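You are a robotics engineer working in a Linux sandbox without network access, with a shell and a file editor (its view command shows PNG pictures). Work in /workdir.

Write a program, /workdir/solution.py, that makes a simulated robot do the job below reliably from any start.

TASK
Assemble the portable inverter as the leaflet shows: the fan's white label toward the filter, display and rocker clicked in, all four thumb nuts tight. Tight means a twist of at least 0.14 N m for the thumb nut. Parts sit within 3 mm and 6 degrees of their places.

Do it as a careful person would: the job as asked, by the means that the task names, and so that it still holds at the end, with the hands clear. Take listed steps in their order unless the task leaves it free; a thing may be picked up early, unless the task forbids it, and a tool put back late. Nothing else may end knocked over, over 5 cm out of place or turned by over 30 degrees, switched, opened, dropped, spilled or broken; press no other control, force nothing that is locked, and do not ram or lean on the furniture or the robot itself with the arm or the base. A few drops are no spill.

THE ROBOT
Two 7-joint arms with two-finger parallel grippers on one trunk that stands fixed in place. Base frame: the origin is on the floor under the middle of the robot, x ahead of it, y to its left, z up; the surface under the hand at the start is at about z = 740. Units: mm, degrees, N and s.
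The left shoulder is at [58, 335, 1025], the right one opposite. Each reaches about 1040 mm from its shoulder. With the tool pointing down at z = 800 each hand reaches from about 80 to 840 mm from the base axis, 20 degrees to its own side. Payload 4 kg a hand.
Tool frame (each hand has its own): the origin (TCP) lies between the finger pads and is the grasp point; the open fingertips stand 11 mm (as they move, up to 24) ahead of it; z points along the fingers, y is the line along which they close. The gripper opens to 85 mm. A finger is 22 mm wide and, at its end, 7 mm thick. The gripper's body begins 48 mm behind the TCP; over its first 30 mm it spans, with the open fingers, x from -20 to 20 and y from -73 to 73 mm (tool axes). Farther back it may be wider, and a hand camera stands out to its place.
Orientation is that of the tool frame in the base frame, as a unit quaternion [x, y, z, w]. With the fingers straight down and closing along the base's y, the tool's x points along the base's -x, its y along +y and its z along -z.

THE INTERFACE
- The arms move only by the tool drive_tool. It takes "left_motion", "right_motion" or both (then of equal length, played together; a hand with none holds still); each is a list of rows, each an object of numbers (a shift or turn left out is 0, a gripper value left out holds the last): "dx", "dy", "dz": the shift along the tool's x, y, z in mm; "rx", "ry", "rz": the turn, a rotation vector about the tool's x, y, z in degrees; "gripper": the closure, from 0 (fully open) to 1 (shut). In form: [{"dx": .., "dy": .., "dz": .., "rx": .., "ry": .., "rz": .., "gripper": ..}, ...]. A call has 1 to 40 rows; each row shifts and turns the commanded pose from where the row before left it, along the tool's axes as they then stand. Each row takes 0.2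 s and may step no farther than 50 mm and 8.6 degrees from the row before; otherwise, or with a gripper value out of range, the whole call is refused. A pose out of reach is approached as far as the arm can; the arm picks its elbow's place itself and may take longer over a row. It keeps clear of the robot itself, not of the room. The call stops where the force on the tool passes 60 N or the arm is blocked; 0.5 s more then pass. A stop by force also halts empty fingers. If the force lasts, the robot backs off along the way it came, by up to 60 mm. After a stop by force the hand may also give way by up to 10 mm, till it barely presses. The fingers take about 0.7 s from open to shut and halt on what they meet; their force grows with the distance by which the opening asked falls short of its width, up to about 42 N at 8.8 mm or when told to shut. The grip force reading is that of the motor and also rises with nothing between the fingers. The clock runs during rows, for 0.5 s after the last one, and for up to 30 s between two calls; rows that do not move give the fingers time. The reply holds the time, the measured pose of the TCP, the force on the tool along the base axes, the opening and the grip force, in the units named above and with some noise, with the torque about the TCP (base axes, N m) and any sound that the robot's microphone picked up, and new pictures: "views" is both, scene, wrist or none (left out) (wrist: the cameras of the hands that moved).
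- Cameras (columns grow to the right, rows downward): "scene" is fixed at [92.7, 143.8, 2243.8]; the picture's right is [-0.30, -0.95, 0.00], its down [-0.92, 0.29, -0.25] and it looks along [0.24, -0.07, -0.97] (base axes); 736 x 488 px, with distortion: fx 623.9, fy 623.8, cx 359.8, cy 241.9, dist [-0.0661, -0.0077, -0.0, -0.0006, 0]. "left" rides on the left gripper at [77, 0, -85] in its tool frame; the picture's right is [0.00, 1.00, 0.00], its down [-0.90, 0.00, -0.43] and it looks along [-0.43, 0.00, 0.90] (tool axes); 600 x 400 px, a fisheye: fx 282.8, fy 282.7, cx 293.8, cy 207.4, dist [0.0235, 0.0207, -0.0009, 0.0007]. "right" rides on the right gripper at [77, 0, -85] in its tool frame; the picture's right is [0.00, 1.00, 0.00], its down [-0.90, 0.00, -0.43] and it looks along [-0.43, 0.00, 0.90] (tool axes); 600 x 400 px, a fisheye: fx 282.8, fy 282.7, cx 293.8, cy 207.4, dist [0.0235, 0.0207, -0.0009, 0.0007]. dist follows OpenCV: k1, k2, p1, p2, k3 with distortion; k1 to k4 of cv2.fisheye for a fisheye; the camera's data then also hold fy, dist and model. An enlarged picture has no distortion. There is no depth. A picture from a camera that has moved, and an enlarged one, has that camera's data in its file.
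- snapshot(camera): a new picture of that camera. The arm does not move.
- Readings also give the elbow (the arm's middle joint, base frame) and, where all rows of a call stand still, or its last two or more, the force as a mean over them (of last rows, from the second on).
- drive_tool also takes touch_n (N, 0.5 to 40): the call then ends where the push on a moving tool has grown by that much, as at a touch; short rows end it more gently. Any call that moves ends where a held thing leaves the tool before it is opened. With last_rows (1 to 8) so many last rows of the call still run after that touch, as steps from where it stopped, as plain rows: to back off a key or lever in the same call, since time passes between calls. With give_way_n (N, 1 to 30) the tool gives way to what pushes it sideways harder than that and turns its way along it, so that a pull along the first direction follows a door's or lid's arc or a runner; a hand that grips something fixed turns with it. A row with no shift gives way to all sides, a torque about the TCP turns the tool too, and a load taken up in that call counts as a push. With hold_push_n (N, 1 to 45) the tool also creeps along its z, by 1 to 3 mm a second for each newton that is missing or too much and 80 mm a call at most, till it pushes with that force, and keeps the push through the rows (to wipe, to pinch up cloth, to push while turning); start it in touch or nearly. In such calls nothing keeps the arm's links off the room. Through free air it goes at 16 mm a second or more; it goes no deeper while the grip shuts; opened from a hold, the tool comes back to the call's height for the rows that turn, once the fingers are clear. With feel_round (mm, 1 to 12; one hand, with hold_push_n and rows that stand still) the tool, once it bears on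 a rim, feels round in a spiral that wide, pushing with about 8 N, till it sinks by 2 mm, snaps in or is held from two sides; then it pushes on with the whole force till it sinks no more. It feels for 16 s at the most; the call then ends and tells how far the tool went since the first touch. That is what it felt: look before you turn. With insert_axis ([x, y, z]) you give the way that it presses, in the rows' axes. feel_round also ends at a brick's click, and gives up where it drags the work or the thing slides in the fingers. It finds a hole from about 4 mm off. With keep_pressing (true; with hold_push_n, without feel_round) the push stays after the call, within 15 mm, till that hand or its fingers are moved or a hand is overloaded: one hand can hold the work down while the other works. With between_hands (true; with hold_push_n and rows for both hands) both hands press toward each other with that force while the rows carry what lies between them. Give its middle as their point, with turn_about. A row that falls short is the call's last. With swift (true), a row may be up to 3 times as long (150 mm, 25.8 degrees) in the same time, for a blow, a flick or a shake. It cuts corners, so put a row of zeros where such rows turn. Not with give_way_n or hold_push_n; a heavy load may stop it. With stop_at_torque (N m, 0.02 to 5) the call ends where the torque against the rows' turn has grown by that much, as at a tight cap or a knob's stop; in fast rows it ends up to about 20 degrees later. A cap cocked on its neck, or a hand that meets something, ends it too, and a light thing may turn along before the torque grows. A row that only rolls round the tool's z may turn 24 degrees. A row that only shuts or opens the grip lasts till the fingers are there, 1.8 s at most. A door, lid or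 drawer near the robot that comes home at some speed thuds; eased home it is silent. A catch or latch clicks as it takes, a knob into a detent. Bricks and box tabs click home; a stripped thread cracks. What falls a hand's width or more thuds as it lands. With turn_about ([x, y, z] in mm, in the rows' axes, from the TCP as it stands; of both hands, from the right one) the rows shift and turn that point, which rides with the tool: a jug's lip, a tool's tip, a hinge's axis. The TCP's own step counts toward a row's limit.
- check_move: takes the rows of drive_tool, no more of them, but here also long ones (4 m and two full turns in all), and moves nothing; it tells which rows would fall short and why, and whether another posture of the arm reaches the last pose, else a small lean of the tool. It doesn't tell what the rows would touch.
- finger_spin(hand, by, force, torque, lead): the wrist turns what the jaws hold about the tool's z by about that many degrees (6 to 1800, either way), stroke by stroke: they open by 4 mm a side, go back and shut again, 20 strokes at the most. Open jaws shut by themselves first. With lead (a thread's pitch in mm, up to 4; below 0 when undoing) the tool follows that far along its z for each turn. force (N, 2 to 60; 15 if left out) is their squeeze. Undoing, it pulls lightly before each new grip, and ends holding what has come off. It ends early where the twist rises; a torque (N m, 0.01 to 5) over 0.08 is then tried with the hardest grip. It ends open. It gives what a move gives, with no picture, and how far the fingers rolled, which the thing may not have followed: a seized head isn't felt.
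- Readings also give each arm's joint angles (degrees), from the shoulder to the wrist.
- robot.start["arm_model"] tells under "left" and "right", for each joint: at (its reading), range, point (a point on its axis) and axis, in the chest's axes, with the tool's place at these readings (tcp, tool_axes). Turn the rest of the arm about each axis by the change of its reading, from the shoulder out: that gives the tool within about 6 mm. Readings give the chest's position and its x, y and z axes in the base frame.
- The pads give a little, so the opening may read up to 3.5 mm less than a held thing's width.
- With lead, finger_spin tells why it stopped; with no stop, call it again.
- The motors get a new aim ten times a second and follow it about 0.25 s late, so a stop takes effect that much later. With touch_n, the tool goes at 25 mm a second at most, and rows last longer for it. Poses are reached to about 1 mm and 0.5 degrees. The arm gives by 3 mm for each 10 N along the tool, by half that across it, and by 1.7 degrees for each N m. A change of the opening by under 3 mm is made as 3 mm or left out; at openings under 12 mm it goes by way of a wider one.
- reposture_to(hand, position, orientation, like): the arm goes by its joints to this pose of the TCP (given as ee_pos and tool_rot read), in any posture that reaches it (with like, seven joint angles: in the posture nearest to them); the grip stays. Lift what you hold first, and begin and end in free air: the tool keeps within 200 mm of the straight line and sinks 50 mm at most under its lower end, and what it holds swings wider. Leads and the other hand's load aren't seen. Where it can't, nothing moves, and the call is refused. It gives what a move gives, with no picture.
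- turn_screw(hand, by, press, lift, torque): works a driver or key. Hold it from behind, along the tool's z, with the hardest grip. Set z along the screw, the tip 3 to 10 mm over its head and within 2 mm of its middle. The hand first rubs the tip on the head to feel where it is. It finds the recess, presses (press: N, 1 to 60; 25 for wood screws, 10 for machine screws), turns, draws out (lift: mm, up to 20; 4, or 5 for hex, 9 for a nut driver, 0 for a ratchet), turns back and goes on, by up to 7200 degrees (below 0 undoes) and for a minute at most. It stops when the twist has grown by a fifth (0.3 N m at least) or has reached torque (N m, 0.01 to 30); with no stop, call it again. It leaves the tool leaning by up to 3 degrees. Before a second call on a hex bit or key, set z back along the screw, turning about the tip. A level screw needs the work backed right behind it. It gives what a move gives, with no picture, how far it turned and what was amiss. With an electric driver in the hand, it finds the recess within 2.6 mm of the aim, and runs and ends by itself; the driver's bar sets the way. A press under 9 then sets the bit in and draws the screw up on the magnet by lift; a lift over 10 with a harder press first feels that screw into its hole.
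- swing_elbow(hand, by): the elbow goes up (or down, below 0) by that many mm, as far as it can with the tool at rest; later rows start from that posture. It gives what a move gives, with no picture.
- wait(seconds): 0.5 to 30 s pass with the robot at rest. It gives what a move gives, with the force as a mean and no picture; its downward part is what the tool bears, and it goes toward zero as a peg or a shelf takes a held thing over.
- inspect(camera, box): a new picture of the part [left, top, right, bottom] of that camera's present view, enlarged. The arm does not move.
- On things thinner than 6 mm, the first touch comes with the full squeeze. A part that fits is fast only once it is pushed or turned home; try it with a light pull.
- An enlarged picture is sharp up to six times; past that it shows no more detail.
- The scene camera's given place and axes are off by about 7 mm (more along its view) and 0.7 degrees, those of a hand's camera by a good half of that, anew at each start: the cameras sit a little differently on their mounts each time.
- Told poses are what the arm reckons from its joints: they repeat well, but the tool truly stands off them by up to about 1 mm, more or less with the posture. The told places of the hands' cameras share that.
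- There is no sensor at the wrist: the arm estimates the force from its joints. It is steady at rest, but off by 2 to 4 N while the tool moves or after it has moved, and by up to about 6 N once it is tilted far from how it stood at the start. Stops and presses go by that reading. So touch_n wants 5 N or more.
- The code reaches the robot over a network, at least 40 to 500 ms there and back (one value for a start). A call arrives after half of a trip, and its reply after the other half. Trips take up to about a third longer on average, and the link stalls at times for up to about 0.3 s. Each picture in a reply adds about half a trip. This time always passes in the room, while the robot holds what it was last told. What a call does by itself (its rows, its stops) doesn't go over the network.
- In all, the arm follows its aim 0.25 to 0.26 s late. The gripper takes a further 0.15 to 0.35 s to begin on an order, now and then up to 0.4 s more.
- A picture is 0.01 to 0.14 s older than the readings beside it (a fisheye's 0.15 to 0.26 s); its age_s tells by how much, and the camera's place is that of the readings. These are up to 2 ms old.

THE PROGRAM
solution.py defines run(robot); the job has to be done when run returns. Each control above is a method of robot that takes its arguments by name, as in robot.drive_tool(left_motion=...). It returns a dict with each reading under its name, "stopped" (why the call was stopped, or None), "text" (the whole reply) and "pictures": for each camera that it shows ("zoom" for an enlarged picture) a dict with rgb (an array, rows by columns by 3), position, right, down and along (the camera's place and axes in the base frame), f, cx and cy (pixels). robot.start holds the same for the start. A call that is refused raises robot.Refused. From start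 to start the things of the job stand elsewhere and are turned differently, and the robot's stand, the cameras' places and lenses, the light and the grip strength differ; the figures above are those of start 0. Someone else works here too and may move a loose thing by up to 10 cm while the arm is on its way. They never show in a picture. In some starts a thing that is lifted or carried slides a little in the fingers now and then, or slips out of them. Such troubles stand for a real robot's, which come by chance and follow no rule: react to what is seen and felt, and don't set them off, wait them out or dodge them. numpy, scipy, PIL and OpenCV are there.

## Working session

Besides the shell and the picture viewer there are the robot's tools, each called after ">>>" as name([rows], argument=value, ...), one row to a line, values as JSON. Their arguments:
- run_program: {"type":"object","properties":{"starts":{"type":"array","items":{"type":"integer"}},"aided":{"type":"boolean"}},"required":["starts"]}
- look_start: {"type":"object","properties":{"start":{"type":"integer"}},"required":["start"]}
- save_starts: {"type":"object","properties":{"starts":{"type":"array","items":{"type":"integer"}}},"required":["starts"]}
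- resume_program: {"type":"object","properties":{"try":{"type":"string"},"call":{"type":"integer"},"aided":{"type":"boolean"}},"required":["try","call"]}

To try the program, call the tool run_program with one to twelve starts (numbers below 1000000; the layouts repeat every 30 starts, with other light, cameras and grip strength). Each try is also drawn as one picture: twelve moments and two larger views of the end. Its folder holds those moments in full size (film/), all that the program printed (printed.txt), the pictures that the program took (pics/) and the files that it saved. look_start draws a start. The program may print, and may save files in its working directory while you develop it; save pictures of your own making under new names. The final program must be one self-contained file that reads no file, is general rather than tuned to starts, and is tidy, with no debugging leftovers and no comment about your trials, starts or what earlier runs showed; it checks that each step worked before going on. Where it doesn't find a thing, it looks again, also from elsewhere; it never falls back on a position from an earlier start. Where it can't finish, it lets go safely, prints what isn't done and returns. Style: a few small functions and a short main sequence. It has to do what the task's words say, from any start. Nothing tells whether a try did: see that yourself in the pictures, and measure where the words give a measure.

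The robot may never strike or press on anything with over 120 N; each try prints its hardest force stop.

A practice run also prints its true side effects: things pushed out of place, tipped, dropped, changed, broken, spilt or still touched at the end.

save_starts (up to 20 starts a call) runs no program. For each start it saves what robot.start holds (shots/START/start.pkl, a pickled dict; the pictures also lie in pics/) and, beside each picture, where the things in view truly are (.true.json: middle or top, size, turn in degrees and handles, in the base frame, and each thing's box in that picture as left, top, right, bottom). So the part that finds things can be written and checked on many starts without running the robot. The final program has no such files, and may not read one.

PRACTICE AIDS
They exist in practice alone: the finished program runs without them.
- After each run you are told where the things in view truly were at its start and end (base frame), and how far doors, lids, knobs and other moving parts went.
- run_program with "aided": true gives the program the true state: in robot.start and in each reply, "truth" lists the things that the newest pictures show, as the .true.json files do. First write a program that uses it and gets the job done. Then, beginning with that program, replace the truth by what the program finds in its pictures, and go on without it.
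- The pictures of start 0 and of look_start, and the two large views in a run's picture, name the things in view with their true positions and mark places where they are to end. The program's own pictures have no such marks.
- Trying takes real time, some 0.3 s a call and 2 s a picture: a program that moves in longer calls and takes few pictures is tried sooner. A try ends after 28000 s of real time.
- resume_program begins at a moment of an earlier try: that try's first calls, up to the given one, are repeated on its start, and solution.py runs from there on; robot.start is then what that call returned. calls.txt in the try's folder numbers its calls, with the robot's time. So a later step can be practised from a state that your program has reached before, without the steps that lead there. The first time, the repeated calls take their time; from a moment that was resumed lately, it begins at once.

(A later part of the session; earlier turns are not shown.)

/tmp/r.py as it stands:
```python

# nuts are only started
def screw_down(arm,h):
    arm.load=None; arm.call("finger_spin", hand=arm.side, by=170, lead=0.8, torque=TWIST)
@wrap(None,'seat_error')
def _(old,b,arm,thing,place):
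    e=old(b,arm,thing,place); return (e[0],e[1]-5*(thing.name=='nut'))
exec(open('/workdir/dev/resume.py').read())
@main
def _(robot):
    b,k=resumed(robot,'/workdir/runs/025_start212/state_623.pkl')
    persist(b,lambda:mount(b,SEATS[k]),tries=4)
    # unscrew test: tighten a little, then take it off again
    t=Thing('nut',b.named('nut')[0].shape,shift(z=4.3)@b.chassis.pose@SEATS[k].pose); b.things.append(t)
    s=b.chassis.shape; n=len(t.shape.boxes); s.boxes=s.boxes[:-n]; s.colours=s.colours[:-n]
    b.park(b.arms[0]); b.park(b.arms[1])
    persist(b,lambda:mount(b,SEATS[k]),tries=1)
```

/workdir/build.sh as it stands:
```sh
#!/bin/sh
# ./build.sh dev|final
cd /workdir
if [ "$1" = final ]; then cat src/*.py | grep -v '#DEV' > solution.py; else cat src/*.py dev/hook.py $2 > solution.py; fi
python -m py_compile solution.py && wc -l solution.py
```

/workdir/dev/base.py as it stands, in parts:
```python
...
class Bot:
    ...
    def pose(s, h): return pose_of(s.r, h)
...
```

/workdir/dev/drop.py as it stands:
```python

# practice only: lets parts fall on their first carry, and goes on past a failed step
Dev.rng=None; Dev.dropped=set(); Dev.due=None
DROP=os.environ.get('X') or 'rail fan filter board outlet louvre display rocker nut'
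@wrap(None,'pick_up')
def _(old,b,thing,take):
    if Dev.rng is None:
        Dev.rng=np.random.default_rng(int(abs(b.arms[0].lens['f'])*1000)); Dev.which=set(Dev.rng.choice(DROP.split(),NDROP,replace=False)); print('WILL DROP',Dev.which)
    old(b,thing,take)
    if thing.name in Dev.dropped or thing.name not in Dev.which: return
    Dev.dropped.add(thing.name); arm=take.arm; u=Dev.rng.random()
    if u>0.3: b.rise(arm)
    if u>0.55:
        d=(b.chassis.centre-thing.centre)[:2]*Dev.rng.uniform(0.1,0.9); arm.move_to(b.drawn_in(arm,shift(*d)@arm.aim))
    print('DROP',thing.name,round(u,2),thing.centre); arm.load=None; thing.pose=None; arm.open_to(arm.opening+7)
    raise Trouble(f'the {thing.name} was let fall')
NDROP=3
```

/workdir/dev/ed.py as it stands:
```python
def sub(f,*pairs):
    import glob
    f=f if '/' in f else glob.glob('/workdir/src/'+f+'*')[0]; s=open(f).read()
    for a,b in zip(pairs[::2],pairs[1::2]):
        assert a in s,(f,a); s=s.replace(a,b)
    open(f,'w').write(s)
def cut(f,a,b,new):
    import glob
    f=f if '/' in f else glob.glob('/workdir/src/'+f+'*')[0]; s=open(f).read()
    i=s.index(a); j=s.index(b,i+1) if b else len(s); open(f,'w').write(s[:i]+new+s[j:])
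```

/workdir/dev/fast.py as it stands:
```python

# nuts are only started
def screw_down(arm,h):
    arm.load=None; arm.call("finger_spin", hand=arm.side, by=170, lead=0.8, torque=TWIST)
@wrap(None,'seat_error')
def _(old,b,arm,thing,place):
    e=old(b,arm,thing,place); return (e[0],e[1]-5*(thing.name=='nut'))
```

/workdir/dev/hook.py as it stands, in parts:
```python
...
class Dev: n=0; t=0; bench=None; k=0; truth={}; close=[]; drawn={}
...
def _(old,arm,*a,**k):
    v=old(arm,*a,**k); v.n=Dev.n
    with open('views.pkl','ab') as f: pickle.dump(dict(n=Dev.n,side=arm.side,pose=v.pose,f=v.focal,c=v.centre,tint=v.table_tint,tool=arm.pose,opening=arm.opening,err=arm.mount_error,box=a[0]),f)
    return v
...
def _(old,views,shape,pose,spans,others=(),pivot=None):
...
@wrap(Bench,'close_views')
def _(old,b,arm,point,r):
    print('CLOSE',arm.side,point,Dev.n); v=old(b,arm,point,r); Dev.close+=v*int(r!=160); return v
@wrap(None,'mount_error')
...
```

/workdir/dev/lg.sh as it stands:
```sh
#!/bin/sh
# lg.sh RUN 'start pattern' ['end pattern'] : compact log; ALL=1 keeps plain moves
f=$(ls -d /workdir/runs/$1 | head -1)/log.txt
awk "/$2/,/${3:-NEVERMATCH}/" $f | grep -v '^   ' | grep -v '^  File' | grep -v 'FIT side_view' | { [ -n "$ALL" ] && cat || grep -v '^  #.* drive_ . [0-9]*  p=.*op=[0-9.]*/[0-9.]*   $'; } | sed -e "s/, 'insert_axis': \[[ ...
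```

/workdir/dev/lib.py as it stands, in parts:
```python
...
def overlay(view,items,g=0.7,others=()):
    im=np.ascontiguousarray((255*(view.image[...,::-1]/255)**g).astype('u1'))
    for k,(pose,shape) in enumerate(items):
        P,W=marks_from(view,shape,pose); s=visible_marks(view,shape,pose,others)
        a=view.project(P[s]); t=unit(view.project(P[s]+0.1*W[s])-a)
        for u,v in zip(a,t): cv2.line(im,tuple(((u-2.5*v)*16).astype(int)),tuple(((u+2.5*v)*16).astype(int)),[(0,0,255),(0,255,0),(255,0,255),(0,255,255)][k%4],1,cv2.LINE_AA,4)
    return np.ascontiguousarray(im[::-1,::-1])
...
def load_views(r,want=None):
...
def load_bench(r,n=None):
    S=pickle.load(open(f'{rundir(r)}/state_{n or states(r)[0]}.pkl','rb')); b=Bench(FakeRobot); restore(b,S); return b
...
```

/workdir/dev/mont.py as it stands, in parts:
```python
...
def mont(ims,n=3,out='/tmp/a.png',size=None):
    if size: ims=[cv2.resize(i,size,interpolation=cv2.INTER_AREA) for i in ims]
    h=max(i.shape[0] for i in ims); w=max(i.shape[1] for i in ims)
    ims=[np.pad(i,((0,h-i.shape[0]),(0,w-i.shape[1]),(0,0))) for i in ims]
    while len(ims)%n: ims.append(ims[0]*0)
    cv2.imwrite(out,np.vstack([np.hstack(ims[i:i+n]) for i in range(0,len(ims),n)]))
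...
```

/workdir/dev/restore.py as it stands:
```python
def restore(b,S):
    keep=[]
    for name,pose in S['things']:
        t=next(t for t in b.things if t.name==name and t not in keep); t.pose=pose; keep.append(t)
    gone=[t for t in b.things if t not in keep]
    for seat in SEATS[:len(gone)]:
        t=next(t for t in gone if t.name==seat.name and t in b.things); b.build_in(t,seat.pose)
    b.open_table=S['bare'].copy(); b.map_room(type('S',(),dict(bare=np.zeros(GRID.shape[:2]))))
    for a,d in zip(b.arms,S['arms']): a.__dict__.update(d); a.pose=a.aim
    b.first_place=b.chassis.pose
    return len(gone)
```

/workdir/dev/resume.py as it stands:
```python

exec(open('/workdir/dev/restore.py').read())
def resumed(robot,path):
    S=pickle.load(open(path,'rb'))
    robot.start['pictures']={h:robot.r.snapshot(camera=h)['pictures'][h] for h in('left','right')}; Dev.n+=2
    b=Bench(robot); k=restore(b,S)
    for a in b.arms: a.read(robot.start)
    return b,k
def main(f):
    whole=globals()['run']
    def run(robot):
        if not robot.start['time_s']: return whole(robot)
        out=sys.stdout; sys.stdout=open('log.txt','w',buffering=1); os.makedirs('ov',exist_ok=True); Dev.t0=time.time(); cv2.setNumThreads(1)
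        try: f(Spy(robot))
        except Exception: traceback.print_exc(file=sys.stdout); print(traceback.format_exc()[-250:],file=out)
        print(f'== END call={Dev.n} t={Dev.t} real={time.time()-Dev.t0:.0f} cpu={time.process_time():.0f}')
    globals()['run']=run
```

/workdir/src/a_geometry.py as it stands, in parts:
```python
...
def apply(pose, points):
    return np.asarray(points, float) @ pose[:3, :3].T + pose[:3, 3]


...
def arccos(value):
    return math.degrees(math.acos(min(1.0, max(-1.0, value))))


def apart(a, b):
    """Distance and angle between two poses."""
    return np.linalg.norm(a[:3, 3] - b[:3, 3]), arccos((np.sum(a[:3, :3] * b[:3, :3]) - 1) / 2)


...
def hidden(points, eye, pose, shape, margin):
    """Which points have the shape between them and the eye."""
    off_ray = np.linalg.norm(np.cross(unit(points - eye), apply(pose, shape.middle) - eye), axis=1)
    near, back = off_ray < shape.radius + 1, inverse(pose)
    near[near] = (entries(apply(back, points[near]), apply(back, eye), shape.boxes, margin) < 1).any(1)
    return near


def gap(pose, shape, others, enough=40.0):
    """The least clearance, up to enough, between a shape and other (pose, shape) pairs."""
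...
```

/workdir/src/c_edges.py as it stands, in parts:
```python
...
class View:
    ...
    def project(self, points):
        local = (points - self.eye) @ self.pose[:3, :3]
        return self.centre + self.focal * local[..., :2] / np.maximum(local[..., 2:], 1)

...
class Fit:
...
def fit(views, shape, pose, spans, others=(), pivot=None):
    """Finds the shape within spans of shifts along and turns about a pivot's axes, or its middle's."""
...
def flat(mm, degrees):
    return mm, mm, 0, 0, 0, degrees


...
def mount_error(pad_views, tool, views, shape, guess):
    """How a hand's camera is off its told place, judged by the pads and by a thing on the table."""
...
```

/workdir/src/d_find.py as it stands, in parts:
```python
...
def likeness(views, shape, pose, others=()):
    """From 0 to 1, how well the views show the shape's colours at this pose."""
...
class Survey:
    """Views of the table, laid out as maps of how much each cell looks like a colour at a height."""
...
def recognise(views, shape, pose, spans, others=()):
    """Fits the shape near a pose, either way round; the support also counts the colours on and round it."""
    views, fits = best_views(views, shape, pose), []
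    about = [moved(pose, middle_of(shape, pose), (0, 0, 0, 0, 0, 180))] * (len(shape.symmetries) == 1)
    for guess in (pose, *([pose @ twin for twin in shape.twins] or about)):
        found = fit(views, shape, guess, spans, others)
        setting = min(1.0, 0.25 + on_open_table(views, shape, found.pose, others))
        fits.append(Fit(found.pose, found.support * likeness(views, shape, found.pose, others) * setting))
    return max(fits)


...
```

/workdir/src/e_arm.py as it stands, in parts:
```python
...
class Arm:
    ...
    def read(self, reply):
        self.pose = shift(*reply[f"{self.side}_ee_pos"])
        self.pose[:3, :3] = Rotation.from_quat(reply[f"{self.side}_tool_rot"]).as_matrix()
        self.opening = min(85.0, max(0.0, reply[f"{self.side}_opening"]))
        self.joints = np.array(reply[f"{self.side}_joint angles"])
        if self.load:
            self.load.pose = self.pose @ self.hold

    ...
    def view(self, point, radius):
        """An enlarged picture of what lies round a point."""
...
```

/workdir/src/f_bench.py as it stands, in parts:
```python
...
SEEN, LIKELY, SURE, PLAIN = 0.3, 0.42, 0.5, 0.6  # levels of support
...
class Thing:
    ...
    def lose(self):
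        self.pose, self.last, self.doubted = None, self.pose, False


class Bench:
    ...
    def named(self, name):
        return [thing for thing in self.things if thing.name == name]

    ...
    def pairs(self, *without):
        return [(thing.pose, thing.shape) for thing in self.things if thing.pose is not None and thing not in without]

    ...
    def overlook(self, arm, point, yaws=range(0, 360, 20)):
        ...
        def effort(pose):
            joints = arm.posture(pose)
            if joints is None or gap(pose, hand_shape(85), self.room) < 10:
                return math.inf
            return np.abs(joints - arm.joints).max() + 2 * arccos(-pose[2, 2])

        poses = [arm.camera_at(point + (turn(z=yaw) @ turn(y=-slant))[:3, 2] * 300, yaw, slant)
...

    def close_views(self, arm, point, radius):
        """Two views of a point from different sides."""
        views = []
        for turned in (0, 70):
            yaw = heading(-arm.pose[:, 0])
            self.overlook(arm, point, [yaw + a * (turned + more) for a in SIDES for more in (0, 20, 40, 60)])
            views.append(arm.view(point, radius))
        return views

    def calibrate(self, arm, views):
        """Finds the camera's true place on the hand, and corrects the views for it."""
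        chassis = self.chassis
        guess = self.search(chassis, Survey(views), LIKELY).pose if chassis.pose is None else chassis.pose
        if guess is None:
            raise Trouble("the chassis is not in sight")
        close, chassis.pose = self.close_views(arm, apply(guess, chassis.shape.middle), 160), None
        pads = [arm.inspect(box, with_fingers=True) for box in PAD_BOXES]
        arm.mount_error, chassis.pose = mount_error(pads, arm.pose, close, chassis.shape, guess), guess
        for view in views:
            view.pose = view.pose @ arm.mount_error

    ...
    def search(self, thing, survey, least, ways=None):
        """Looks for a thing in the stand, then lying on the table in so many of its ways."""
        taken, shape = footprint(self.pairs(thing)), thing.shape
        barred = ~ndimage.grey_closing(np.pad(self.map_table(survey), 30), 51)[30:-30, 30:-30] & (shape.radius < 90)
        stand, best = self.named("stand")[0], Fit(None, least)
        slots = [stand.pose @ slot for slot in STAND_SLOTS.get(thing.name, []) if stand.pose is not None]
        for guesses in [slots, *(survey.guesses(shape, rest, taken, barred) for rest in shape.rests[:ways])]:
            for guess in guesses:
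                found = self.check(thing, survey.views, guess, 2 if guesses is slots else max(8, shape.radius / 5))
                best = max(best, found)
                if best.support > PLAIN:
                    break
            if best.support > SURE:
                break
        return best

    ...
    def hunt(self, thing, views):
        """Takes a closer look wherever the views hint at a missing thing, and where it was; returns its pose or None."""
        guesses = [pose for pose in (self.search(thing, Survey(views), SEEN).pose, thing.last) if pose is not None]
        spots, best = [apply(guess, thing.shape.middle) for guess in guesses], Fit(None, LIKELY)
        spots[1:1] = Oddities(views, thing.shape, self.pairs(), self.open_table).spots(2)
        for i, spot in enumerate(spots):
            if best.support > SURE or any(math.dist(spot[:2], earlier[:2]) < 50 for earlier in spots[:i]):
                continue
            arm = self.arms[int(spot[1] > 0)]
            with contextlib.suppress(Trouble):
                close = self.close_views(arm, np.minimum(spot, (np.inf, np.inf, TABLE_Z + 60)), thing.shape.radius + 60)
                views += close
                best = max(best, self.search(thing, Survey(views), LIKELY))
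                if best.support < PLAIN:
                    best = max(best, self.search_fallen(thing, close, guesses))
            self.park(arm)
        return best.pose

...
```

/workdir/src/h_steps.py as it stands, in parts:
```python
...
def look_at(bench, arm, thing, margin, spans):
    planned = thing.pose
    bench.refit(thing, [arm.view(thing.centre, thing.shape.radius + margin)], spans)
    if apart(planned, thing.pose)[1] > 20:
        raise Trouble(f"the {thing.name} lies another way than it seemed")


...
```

View /tmp/a.png

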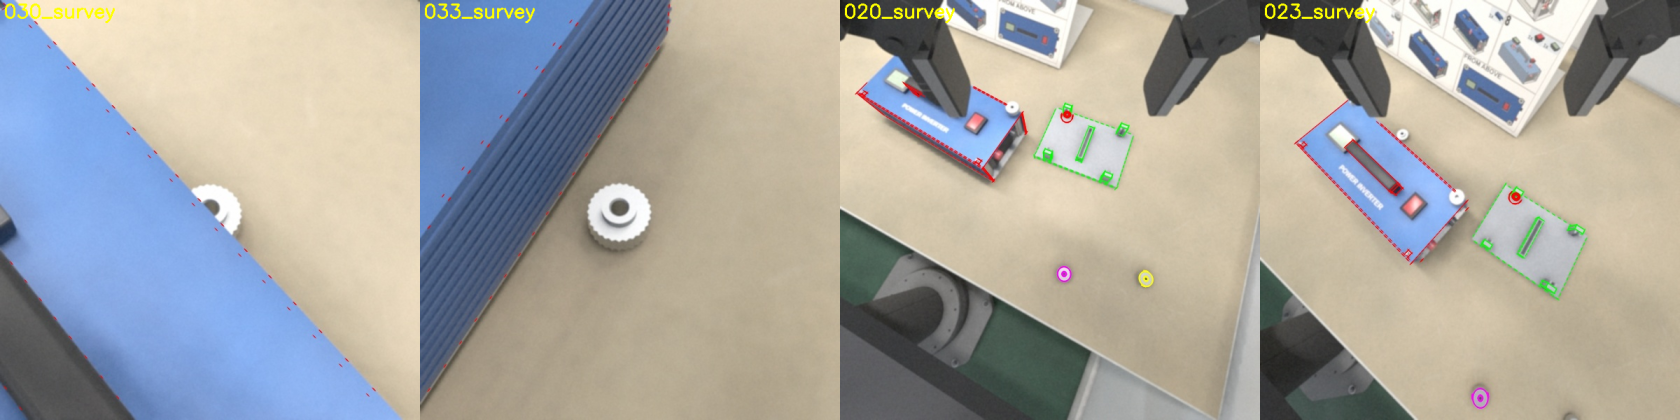

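```bash
cd /workdir && export OMP_NUM_THREADS=1 OPENBLAS_NUM_THREADS=1 && cat > /tmp/e.py <<'E'
exec(open('/workdir/dev/ed.py').read())
sub('f','''            return np.abs(joints - arm.joints).max() + 2 * arccos(-pose[2, 2])
''','''            blocked = any(hidden(point[None], (pose @ arm.mount)[:3, 3], *pair, 12)[0] for pair in self.pairs())
            return np.abs(joints - arm.joints).max() + 2 * arccos(-pose[2, 2]) + 100 * blocked
''',
'''    def close_views(self, arm, point, radius):''','''    def close_views(self, arm, point):''',
'''            views.append(arm.view(point, radius))
        return views

    def calib''','''            views.append(arm.view(point, 160))
        return views

    def calib''',
'''apply(guess, chassis.shape.middle), 160), None''','''apply(guess, chassis.shape.middle)), None''',
'''                best = max(best, found)
                if best.support > PLAIN:''','''                if guesses is slots or gap(found.pose, shape, self.pairs(thing)) > -4:
                    best = max(best, found)
                if best.support > PLAIN:''',
'''TABLE_Z + 60)), thing.shape.radius + 60)
                views += close
                best = max(best, self.search(thing, Survey(views), LIKELY))''','''TABLE_Z + 60)))
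                views += close
                best = max(best, self.search(thing, Survey(close), LIKELY))''')
sub('/workdir/dev/hook.py','''def _(old,b,arm,point,r):
    print('CLOSE',arm.side,point,Dev.n); v=old(b,arm,point,r); Dev.close+=v*int(r!=160); return v''','''def _(old,b,arm,point):
    print('CLOSE',arm.side,point,Dev.n); v=old(b,arm,point); Dev.close+=v*int(arm.mount_error[:3,3].any()); return v''')
sub('/workdir/dev/drop.py','thing.pose=None;','thing.lose();')
E
python /tmp/e.py; ./build.sh dev /tmp/r.py
```

```text
2120 solution.py
```

>>> resume_program(try="025_start212", call=623)

```text
start 212: the program ran to its end; ended at 1188 s after 115 calls; force stops 0; side effects: none; picture: runs/028_start212/film.png
truly, at the start (base frame, mm): inverter chassis middle [523.0, -58.0, 786.0], turned -95.0 degrees; board rail middle [425.0, -9.0, 749.0], turned 88.0 degrees; board rail middle [359.0, -57.0, 749.0], turned 75.0 degrees; tested circuit board middle [427.0, 268.0, 764.0], turned 133.0 degrees; case fan middle [391.0, -234.0, 770.0], turned -98.0 degrees; air filter middle [593.0, -305.0, 777.0], turned -86.0 degrees; louvred end plate middle [506.0, -312.0, 754.0], turned -176.0 degrees; outlet end plate middle [590.0, -253.0, 785.0], turned -86.0 degrees; inverter cover middle [601.0, 277.0, 795.0], turned -89.0 degrees; thumb nut middle [425.0, -481.0, 746.0], turned 63.0 degrees; thumb nut middle [375.0, -363.0, 746.0], turned 21.0 degrees; thumb nut middle [636.0, -21.0, 746.0], turned -163.0 degrees; thumb nut middle [676.0, -90.0, 746.0], turned -143.0 degrees; display module middle [518.0, -469.0, 749.0], turned -109.0 degrees; power rocker middle [623.0, -455.0, 751.0], turned -159.0 degrees; plate stand middle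 [593.0, -305.0, 758.0], turned -86.0 degrees
truly, at the end (base frame, mm): inverter chassis middle [523.0, -58.0, 786.0], turned -95.0 degrees; louvred end plate middle [513.0, -186.0, 784.0], turned -95.0 degrees; outlet end plate middle [533.0, 57.0, 784.0], turned -95.0 degrees; inverter cover middle [524.0, -58.0, 801.0], turned -95.0 degrees; thumb nut middle [425.0, -481.0, 746.0], turned 63.0 degrees; thumb nut middle [375.0, -363.0, 746.0], turned 21.0 degrees; thumb nut middle [562.0, -181.0, 835.0], turned -9.0 degrees; display module middle [530.0, 22.0, 823.0], turned 85.0 degrees; power rocker middle [517.0, -138.0, 824.0], turned -95.0 degrees; plate stand middle [593.0, -305.0, 758.0], turned -86.0 degrees
```

```bash
cd /workdir && dev/lg.sh '028*' 'STEP' | grep -v repost; grep -A12 HUNT runs/028*/log.txt | grep check | head
```

```text
== STEP 11 nut call=2 t=0 real=2 cpu=1
TAKE nut left w=22 tilt=15 cost=5.3 lean=0 grip=[ 5.12 -2.96 29.07 -168.77 45.22 22.22]
 FIT refit nut v[6] s=0.35 c=0.66 n=[96] d=[ 7.22 0.25 0. 0. 0. -0. ]
 FIT refit nut v[6] s=0.79 c=0.80 n=[95] d=[ 2.14 -1.23 0. 0. 0. 0. ]
Trouble: the nut lies another way than it seemed
WHERE persist > mount > fetch > regrip > relocate > pick_up > take_hold > reach_for > look_at
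HUNT nut 27
CLOSE right [607.34 -5.9 746.5 ] 27
HUNTED nut (array([606., -10., 746.]), array([0., 0., 1.]))
SURVEY 34 wall -627.0 [('chassis', [525, -63, 797]), ('stand', [593, -306, 758]), ('nut', [375, -363, 746]), ('nut', [424, -482, 746]), ('nut', [606, -10, 746])]
== STEP 11 nut call=34 t=977.8 real=70 cpu=11
TAKE nut left w=22 tilt=0 cost=11.5 lean=0 grip=[ 0. 0. 27.05 127.28 127.28 -0. ]
 FIT refit nut v[38] s=0.46 c=0.61 n=[96] d=[ 0.46 0.05 0. 0. 0. -0. ]
 FIT refit nut v[38] s=0.75 c=0.50 n=[98] d=[ 0.45 0.17 0. 0. 0. -0. ]
Trouble: the nut lies another way than it seemed
WHERE persist > mount > fetch > pick_up > take_hold > reach_for > look_at
HUNT nut 61
CLOSE right [606.8 -6.9 746.5] 61
HUNTED nut (array([606., -10., 746.]), array([0., 0., 1.]))
SURVEY 68 wall -627.0 [('chassis', [526, -63, 797]), ('stand', [593, -306, 758]), ('nut', [375, -363, 746]), ('nut', [425, -482, 746]), ('nut', [606, -10, 746])]
== STEP 11 nut call=68 t=1053.8 real=142 cpu=20
TAKE nut left w=22 tilt=0 cost=19.5 lean=0 grip=[ 0. 0. 27.05 127.28 127.28 -0. ]
 FIT refit nut v[72] s=0.47 c=0.62 n=[96] d=[0.2 0.02 0. 0. 0. 0. ]
 FIT refit nut v[72] s=0.76 c=0.51 n=[98] d=[0.22 0.19 0. 0. 0. 0. ]
Trouble: the nut lies another way than it seemed
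WHERE persist > mount > fetch > pick_up > take_hold > reach_for > look_at
HUNT chassis 95
CLOSE right [525.89 -62.67 797.28] 95
HUNTED chassis (array([526., -62., 797.]), array([0., 0., 1.]))
HUNT nut 102
CLOSE right [605.78 -10.38 746.5 ] 102
HUNTED nut (array([607., -10., 745.]), array([0.26, 0.23, 0.94]))
SURVEY 109 wall -627.0 [('chassis', [526, -62, 797]), ('stand', [594, -307, 758]), ('nut', [375, -364, 746]), ('nut', [424, -482, 746]), ('nut', [607, -10, 745])]
== STEP 11 nut call=109 t=1169.4 real=264 cpu=54
Trouble: no hand gets at the nut and its place
WHERE persist > mount > fetch
== STEP 11 nut call=111 t=1179.0 real=272 cpu=55
TAKE nut left w=22 tilt=0 cost=0.0 lean=0 grip=[ -0. 0. 27.05 0. 180. -0. ]
 FIT refit nut v[114] s=0.34 c=0.22 n=[96] d=[-8.22 -1.89 0. 0. 0. -0. ]
 FIT refit nut v[114] s=0.29 c=0.17 n=[100] d=[-7.72 4.11 0. 0. 0. -0. ]
Trouble: the nut is not where it should be
WHERE persist > mount > fetch > pick_up > take_hold > reach_for > look_at > refit
== END call=115 t=1187.7 real=281 cpu=57
   check nut [607.  -6. 746.] 0.67
   check nut [606. -10. 746.] 0.61
   check nut [607.  -7. 746.] 0.66
   check nut [606. -10. 746.] 0.61
   check chassis [526. -63. 797.] 0.47
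   check chassis [524. -62. 797.] 0.40
   check chassis [526. -63. 797.] 0.47
   check chassis [508. -55. 797.] 0.07
   check chassis [526. -63. 797.] 0.47
   check chassis [526. -62. 797.] 0.64
```

```bash
cd /workdir && export OMP_NUM_THREADS=1 OPENBLAS_NUM_THREADS=1 && cat > /tmp/e.py <<'E'
exec(open('/workdir/dev/ed.py').read())
sub('d','''        fits.append(Fit(found.pose, found.support * likeness(views, shape, found.pose, others) * setting))
    return max(fits)
''','''        fits.append(Fit(found.pose, found.support * likeness(views, shape, found.pose, others) * setting))
    return fits[-1] if fits[-1].support > fits[0].support + 0.1 * shape.round else fits[0]
''')
sub('h','''    if apart(planned, thing.pose)[1] > 20:
''','''    if apart(planned, thing.pose)[1] > 20:
        thing.doubted = False
''')
E
python /tmp/e.py; ./build.sh dev /tmp/r.py; cat > /tmp/t4.py <<'E'
exec(open('/workdir/dev/lib.py').read())
V=load_views('028*'); b=load_bench('028*',34); t=b.named('nut')[-1]; s=t.shape; o=b.pairs(t)
ims=[]
for ns in ([30],[33],[30,33],[64,67],[105,108]):
    vs=[V[n] for n in ns]
    for g in (t.pose,t.pose@s.twins[0]):
        f=fit(vs,s,g,flat(8,0),o); print(ns,round(f.support,2),round(likeness(vs,s,f.pose,o),2))
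        if len(ns)==1:
            im=overlay(vs[0],[(f.pose,s)])[::-1,::-1]; c=vs[0].project(t.centre).astype(int); ims.append(cv2.resize(im[c[1]-50:c[1]+50,c[0]-50:c[0]+50],(400,400)))
mont(ims,4,size=(400,400))
E
python /tmp/t4.py
```

```text
2121 solution.py
[30] 0.66 0.95
[30] 0.51 0.94
[33] 0.69 0.91
[33] 0.63 0.9
[30, 33] 0.64 0.95
[30, 33] 0.58 0.91
[64, 67] 0.64 0.95
[64, 67] 0.57 0.91
[105, 108] 0.62 0.95
[105, 108] 0.55 0.91
```

View /tmp/a.png

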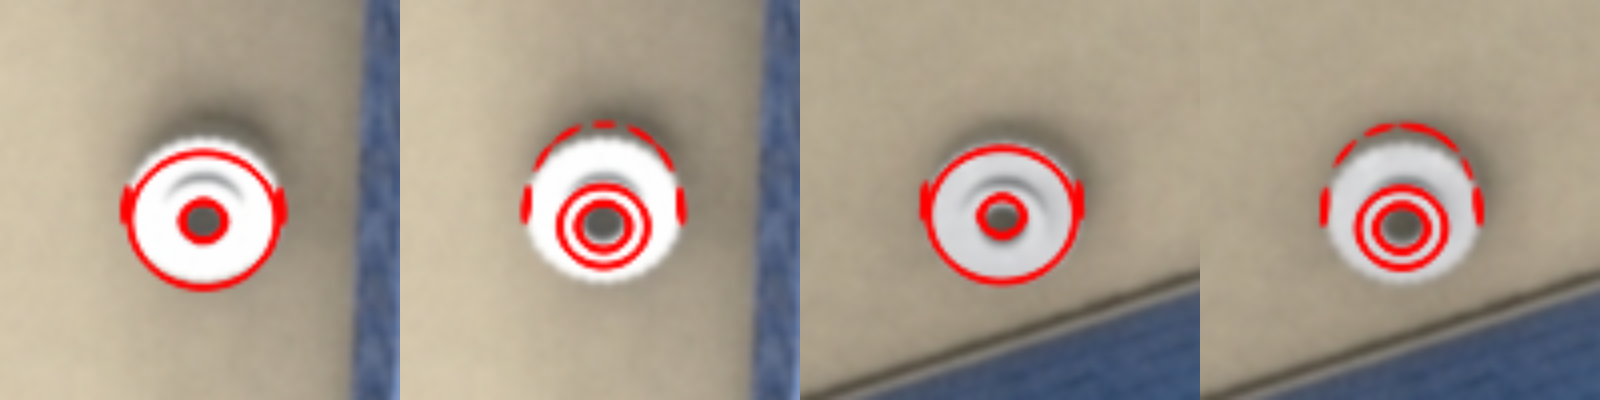

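>>> resume_program(try="025_start212", call=623)

```text
start 212: the program ran to its end; ended at 1263 s after 172 calls; force stops 0; side effects: none; picture: runs/029_start212/film.png
truly, at the start (base frame, mm): inverter chassis middle [523.0, -58.0, 786.0], turned -95.0 degrees; board rail middle [425.0, -9.0, 749.0], turned 88.0 degrees; board rail middle [359.0, -57.0, 749.0], turned 75.0 degrees; tested circuit board middle [427.0, 268.0, 764.0], turned 133.0 degrees; case fan middle [391.0, -234.0, 770.0], turned -98.0 degrees; air filter middle [593.0, -305.0, 777.0], turned -86.0 degrees; louvred end plate middle [506.0, -312.0, 754.0], turned -176.0 degrees; outlet end plate middle [590.0, -253.0, 785.0], turned -86.0 degrees; inverter cover middle [601.0, 277.0, 795.0], turned -89.0 degrees; thumb nut middle [425.0, -481.0, 746.0], turned 63.0 degrees; thumb nut middle [375.0, -363.0, 746.0], turned 21.0 degrees; thumb nut middle [636.0, -21.0, 746.0], turned -163.0 degrees; thumb nut middle [676.0, -90.0, 746.0], turned -143.0 degrees; display module middle [518.0, -469.0, 749.0], turned -109.0 degrees; power rocker middle [623.0, -455.0, 751.0], turned -159.0 degrees; plate stand middle [593.0, -305.0, 758.0], turned -86.0 degrees
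truly, at the end (base frame, mm): inverter chassis middle [523.0, -58.0, 786.0], turned -95.0 degrees; louvred end plate middle [513.0, -186.0, 784.0], turned -95.0 degrees; outlet end plate middle [533.0, 58.0, 784.0], turned -95.0 degrees; inverter cover middle [524.0, -58.0, 801.0], turned -95.0 degrees; thumb nut middle [425.0, -481.0, 746.0], turned 63.0 degrees; thumb nut middle [375.0, -363.0, 746.0], turned 21.0 degrees; thumb nut middle [484.0, 65.0, 835.0], turned 86.0 degrees; thumb nut middle [562.0, -181.0, 835.0], turned -9.0 degrees; display module middle [531.0, 22.0, 823.0], turned 85.0 degrees; power rocker middle [517.0, -138.0, 824.0], turned -95.0 degrees; inverter leaflet middle [830.0, 23.0, 873.0], turned -90.0 degrees; plate stand middle [593.0, -305.0, 758.0], turned -86.0 degrees
```

```bash
cd /workdir && dev/lg.sh '029*' 'STEP' | grep -v repost
```

```text
== STEP 11 nut call=2 t=0 real=2 cpu=1
TAKE nut left w=22 tilt=15 cost=5.3 lean=0 grip=[ 5.12 -2.96 29.07 -168.77 45.22 22.22]
 FIT refit nut v[6] s=0.38 c=0.86 n=[96] d=[ 2.79 1.1 0. 0. 0. -0. ]
 FIT refit nut v[6] s=0.78 c=0.80 n=[95] d=[ 2.18 -1.34 0. 0. 0. 0. ]
Trouble: the nut lies another way than it seemed
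WHERE persist > mount > fetch > regrip > relocate > pick_up > take_hold > reach_for > look_at
SURVEY 27 wall -627.0 [('chassis', [525, -63, 797]), ('stand', [593, -307, 758]), ('nut', [375, -363, 746]), ('nut', [424, -482, 746]), ('nut', [607, -6, 746])]
== STEP 11 nut call=27 t=954.4 real=50 cpu=6
TAKE nut right w=22 tilt=15 cost=9.9 lean=0 grip=[ -0. -5.91 -15.07 -11.77 -11.77 -89.44]
 FIT refit nut v[31] s=0.67 c=0.77 n=[98] d=[ 3.54 0.88 0. 0. -0. 0. ]
 FIT refit nut v[31] s=0.38 c=0.84 n=[96] d=[ 3.55 -0.17 0. 0. -0. 0. ]
 FIT refit nut v[35] s=0.63 c=0.70 n=[99] d=[-0.24 0.39 0. 0. -0. 0. ]
 FIT refit nut v[35] s=0.44 c=0.75 n=[96] d=[-0.2 0.24 0. 0. -0. -0. ]
 #37 t=987.1 drive_ r 7 T8.0 p=[611.3, -9.3, 767.9] F=[1.1, -0.9, -1.0] op=31.3/0.1 
 FIT refit nut v[43] s=0.72 c=0.70 n=[90] d=[-0.61 -0.78 -0.31 0.14 0.83 -0. ]
 FIT refit nut v[43] s=0.36 c=0.66 n=[71] d=[ -0.08 6.02 0.12 -13.85 0.01 0. ]
 #45 t=1002.5 drive_ r 9 T8.0 p=[401.7, 5.1, 768.4] F=[0.5, -1.7, 1.4] op=21.6/42.2 
TAKE nut right w=22 tilt=30 cost=15.9 lean=4 grip=[ 0. 4.81 -15.32 23.51 -23.51 87.75]
 FIT refit nut v[51] s=0.60 c=0.73 n=[99] d=[0.06 0.95 0. 0. 0. 0. ]
 FIT refit nut v[51] s=0.37 c=0.76 n=[96] d=[-0.02 -1.52 0. 0. 0. 0. ]
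 FIT refit nut v[54] s=0.84 c=0.58 n=[100] d=[-0.08 -0.52 0. 0. 0. 0. ]
 FIT refit nut v[54] s=0.38 c=0.62 n=[96] d=[-0.18 -0.53 0. 0. -0. -0. ]
 #56 t=1032.2 drive_ r 7 T8.0 p=[400.0, -4.6, 767.2] F=[1.1, -1.1, -0.5] op=30.4/0.1 
 FIT refit nut v[63] s=0.70 c=0.75 n=[88] d=[ 0.4 1.05 -1.38 -0.4 -1.08 -0. ]
 FIT refit nut v[63] s=0.41 c=0.63 n=[83] d=[-0.01 3.19 -3.18 6.91 -0.2 0.01]
 #65 t=1057.1 drive_ r 9 T8.0 p=[360.2, 82.3, 761.6] F=[-0.7, 0.6, -0.4] op=21.9/45.3 STOP stopped in row 9 (right hand): the force on the tool changed by as much as was asked
TAKE nut left w=22 tilt=45 cost=16.0 lean=4 grip=[ 0. 20.78 17.88 100.84 -100.84 41.77]
 FIT refit nut v[73] s=0.91 c=0.53 n=[96] d=[-1.04 0. -0.3 0. 0.05 0. ]
 FIT refit nut v[73] s=0.41 c=0.43 n=[100] d=[-1.05 0. -3.02 0. 0.73 0. ]
 FIT refit nut v[77] s=0.56 c=0.59 n=[96] d=[ 0.17 0. -0.79 -0. -1.3 -0. ]
 FIT refit nut v[77] s=0.28 c=0.51 n=[96] d=[-0.15 0. -0.32 -0. 1.96 0. ]
 #79 t=1098.4 drive_ l 7 T8.0 p=[361.5, 111.9, 770.9] F=[0.5, -0.1, -0.9] op=30.8/0.0 
 FIT refit nut v[85] s=0.92 c=0.90 n=[68] d=[ 0.11 0.77 1.46 0.6 -0.16 0. ]
 FIT refit nut v[85] s=0.23 c=0.87 n=[81] d=[ 0.18 0.81 6.16 5.24 -0.5 0.02]
 #87 t=1116.5 drive_ l 9 T8.0 p=[391.4, -17.6, 764.4] F=[-0.1, 0.8, 4.5] op=21.2/42.1 STOP stopped in row 9 (left hand): the force on the tool changed by as much as was asked
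TAKE nut left w=22 tilt=0 cost=0.0 lean=0 grip=[ -0. 0. 27.05 0. 180. -0. ]
 FIT refit nut v[93] s=0.87 c=0.88 n=[96] d=[-1.36 0.97 0. 0. 0. -0. ]
 FIT refit nut v[93] s=0.32 c=0.77 n=[100] d=[-2.03 -0.96 0. 0. 0. 0. ]
 FIT refit nut v[96] s=0.79 c=0.81 n=[96] d=[ 0.29 -0.07 0. 0. 0. -0. ]
 FIT refit nut v[96] s=0.33 c=0.68 n=[100] d=[-0.38 0.08 0. 0. 0. 0. ]
 #98 t=1137.0 drive_ l 7 T8.0 p=[401.4, -1.2, 766.2] F=[0.9, 0.5, 0.8] op=30.4/0.0 
 FIT refit chassis v[104] s=0.77 c=0.96 n=[161] d=[-0.48 0.29 -0. 0. 0. -0.01]
 FIT find_place ? v[106] s=0.72 c=0.00 n=[40] d=[ 0.3 -0.62 0. 0. 0. 0. ]
 FIT refit nut v[108, 110] s=0.90 c=0.85 n=[65, 63] d=[ 0.04 0.17 0.62 -0.17 -0.3 -0. ]
 FIT refit nut v[108, 110] s=0.33 c=0.78 n=[81, 0] d=[-0.33 -0.1 -1.64 0.07 13.53 -0.01]
 #112 t=1156.2 drive_ l 2 T8.0 p=[483.2, 64.9, 863.0] F=[-0.6, 0.6, 1.3] op=21.2/40.4 
 FIT refit nut v[114, 116] s=0.89 c=0.81 n=[66, 63] d=[ 0.57 -0.06 -0.47 -0.05 -0.12 -0. ]
 FIT refit nut v[114, 116] s=0.40 c=0.72 n=[82, 80] d=[-0.58 0.12 -1.32 0.02 1.76 -0. ]
 #117 t=1160.7 drive_ l 1 T8.0 p=[483.3, 64.8, 863.5] F=[-0.5, 0.5, 0.3] op=21.2/40.5 
 #118 t=1162.5 drive_ l 6 T10 p=[483.7, 64.3, 855.2] F=[0.2, -0.2, 1.5] op=21.2/40.7 
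 #119 t=1163.3 drive_ l 1 T10 p=[483.7, 64.3, 855.2] F=[-0.3, -0.1, 1.5] op=21.2/40.1 
 #120 t=1164.1 drive_ l 1 T10 p=[483.7, 64.3, 855.2] F=[-0.6, 0.5, 3.9] op=21.2/39.3 
HEIGHT nut True [ 0.55 0.09 4.3 -0.08 0.07 0.17] hold [ 0.66 0.09 0.15 -0.22 -0.43 -0. ]
 #121 t=1173.2 finger l {'by': 170, 'lead': 0.8, 'torque': 0.25} p=[483.6, 65.0, 854.5] F=[-0.6, 0.2, -2.2] op=32.5/0.1 [ 14 41 -31 91 25 55 32] fingers rolled: 170.0 | strokes: 2
 FIT refit nut v[126, 128] s=0.90 c=0.81 n=[88, 105] d=[-0.27 -0.26 0.26 0.46 -0.4 0. ]
 FIT refit nut v[126, 128] s=0.42 c=0.73 n=[90, 102] d=[-0.1 0.24 -2.58 -0.1 0.01 0. ]
ERROR nut 0.33 4.62
== STEP 11 nut call=131 t=1190.1 real=332 cpu=46
TAKE nut left w=22 tilt=0 cost=0.0 lean=0 grip=[ -0. 0. 27.05 0. 180. -0. ]
 FIT refit nut v[134] s=0.89 c=0.87 n=[96] d=[ 0.37 -0.55 0. 0. 0. -0. ]
 FIT refit nut v[134] s=0.31 c=0.58 n=[100] d=[-4.17 1.46 0. 0. -0. 0. ]
 FIT refit nut v[138] s=0.81 c=0.86 n=[96] d=[-0.21 -0. 0. 0. 0. -0. ]
 FIT refit nut v[138] s=0.32 c=0.80 n=[100] d=[ 0.38 -0.24 0. 0. 0. 0. ]
 #140 t=1203.0 drive_ l 7 T8.0 p=[483.7, 64.2, 855.0] F=[0.6, -1.0, 1.9] op=30.8/0.0 
 #142 t=1225.7 finger l {'by': -1800, 'lead': -0.8, 'torque': 0.5} p=[483.8, 64.8, 860.3] F=[-1.8, 0.4, -1.7] op=21.6/49.5 [ 64 46 55 93 -42 64 -172] STOP it has come off its thread and is still held fingers rolled: -270
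 FIT refit chassis v[147] s=0.76 c=0.92 n=[153] d=[ 0.04 -0.29 -0. 0. 0. -0.05]
 FIT find_place ? v[149] s=0.64 c=0.00 n=[40] d=[ 0.24 -0.48 0. 0. 0. -0. ]
 FIT refit nut v[151, 153] s=0.89 c=0.84 n=[70, 65] d=[-0.14 0.02 0.21 0.11 -0. 0. ]
 FIT refit nut v[151, 153] s=0.39 c=0.75 n=[82, 84] d=[ 1.03 -0.05 -0.4 -0.06 8.89 0. ]
 #155 t=1240.4 drive_ l 2 T8.0 p=[483.7, 64.6, 863.9] F=[0.1, 1.4, 1.1] op=21.6/50.0 
 FIT refit nut v[157, 159] s=0.90 c=0.82 n=[70, 65] d=[ 0.26 -0.18 -0.19 0.25 -0.28 0. ]
 FIT refit nut v[157, 159] s=0.43 c=0.49 n=[90, 85] d=[-6.96 -0.29 4.53 -0.28 9.67 0.02]
 #160 t=1244.6 drive_ l 1 T8.0 p=[483.9, 64.5, 863.8] F=[0.3, 1.0, 1.4] op=21.6/49.8 
 #161 t=1246.4 drive_ l 6 T10 p=[483.9, 64.4, 855.5] F=[-0.5, 0.5, 1.6] op=21.6/49.6 
 #162 t=1247.2 drive_ l 1 T10 p=[483.9, 64.4, 855.5] F=[-0.7, 0.6, 1.6] op=21.6/49.6 
 #163 t=1248.0 drive_ l 1 T10 p=[483.9, 64.4, 855.5] F=[-0.9, 0.8, 3.7] op=21.6/50.7 
HEIGHT nut True [ 0.23 -0.11 4.47 0.05 -0.3 0.14] hold [ 0.15 -0.12 0.02 0.37 -0.29 0. ]
 #164 t=1256.9 finger l {'by': 170, 'lead': 0.8, 'torque': 0.25} p=[484.0, 64.4, 854.5] F=[-0.3, 0.4, 0.5] op=32.5/0.1 [ 13 42 -32 90 25 56 32] fingers rolled: 170.0 | strokes: 2
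 FIT refit nut v[169, 171] s=0.85 c=0.78 n=[88, 105] d=[-0.03 0.35 -0.12 -0.07 -0.03 -0. ]
 FIT refit nut v[169, 171] s=0.39 c=0.73 n=[90, 102] d=[-2.64 -0.44 -2.3 0.17 0.58 -0. ]
ERROR nut 0.28 4.38
== END call=171 t=1262.8 real=444 cpu=52
```

```bash
cd /workdir && export OMP_NUM_THREADS=1 OPENBLAS_NUM_THREADS=1 && cat dev/plan.sh && sh dev/plan.sh 2>&1 | tail -20 | cut -c1-250; ./build.sh dev dev/fast.py
```

```text
cd /workdir; export OMP_NUM_THREADS=1 OPENBLAS_NUM_THREADS=1; (python dev/t_plan.py '?[0-4]' > /tmp/p1 2>&1 & python dev/t_plan.py '?[5-9]' > /tmp/p2 2>&1; wait)
cat /tmp/p1 /tmp/p2 | python -c "
import sys,re
s=sys.stdin.read(); s=re.sub(r'( +!! \w+ unreachable row[^\n]*\n)+',' UNREACH',s)
s=re.sub(r'  [a-z]+ \[[lr] w\d+ t(0|15) e\d+ > t(0|15) e\d+ j-?\d+\](?=  |The)','',s); s=re.sub(r' [je]-?\d+','',s)
s=re.sub(r'(nut|display|rocker) \[\w w\d+ t\d+ > t\d+\] \[\w w\d+ t(0|15) > t(0|15)\]',lambda m:m[1][0].upper()+'R',s); print(re.sub(' +',' ',s).replace('The inverter is assembled.',' OK'))" | cut -c1-300
L22 rail [l w14 t0 > t0] [l w16 t0 > t0] louvre [r w14 t1 > t0] [r w58 t45 > t45] DR RR NR (5s) NR (4s) NR OK
L23 rail [r w14 t0 > t0] [l w16 t0 > t0] louvre [r w58 t30 > t60] DR NR NR (5s) NR OK
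L24 louvre [r w58 t15 [l w2 t47 > t60 air] > t0] NR OK
L05 rail [l w14 t0 > t0] [l w16 t0 > t0] louvre [r w58 t1 > t0] [r w58 t30 > t60] NR (4s) NR OK
L06 louvre LEAN -56 [ 0. 0. 69.] [ 0. -0. -1.] 61 [r w2 t15 > t0] nut [r w22 t4 > t0] NR OK
L07 louvre [r w58 t7 [l w2 t49 > t42 air] > t0] DR RR NR (5s) NR OK
L08 rail [l w14 t0 > t0] [l w16 t0 > t0] louvre [r w58 t1 [l w2 t49 > t42 air] > t0] RR NR (5s) NR OK
L09 louvre [r w58 t1 [l w2 t49 > t42 air] > t0] RR NR OK
L15 louvre [r w14 t38 > t45] cover [l w16 t0 > t0] (4s) display [l w32 t4 > t0] NR (4s) NR OK
L16 louvre [l w58 t29 > t60] NR OK
L17 louvre LEAN 32 [ 0. -45. 72.] [ 0. 0.87 -0.5 ] 42 [r w2 t51 [l w2 t40 > t43 air] > t15] DR NR nutTrouble: the nut is not in sight
Not done: nut
L18 louvre [r w14 t1 > t0] [l w58 t45 > t45] RR NR (4s) OK
L19 louvre [r w58 t30 > t60] NR OK
L25 louvre [r w58 t0 > t0] [r w58 t30 > t60] OK
L26 rail [l w16 t16 > t15] louvre LEAN -40 [ 0. -45. 66.] [0. 0.87 0.5 ] 55 [r w2 t55 [l w2 t78 > t43 air] > t0] DR NR OK
L27 louvre [r w58 t4 > t0] [l w58 t45 > t45] NR OK
L28 louvre [r w58 t45 > t45] NR OK
L29 louvre [r w58 t1 > t0] [r w58 t30 > t60] cover [l w16 t0 > t0] (5s) NR OK

2111 solution.py
```

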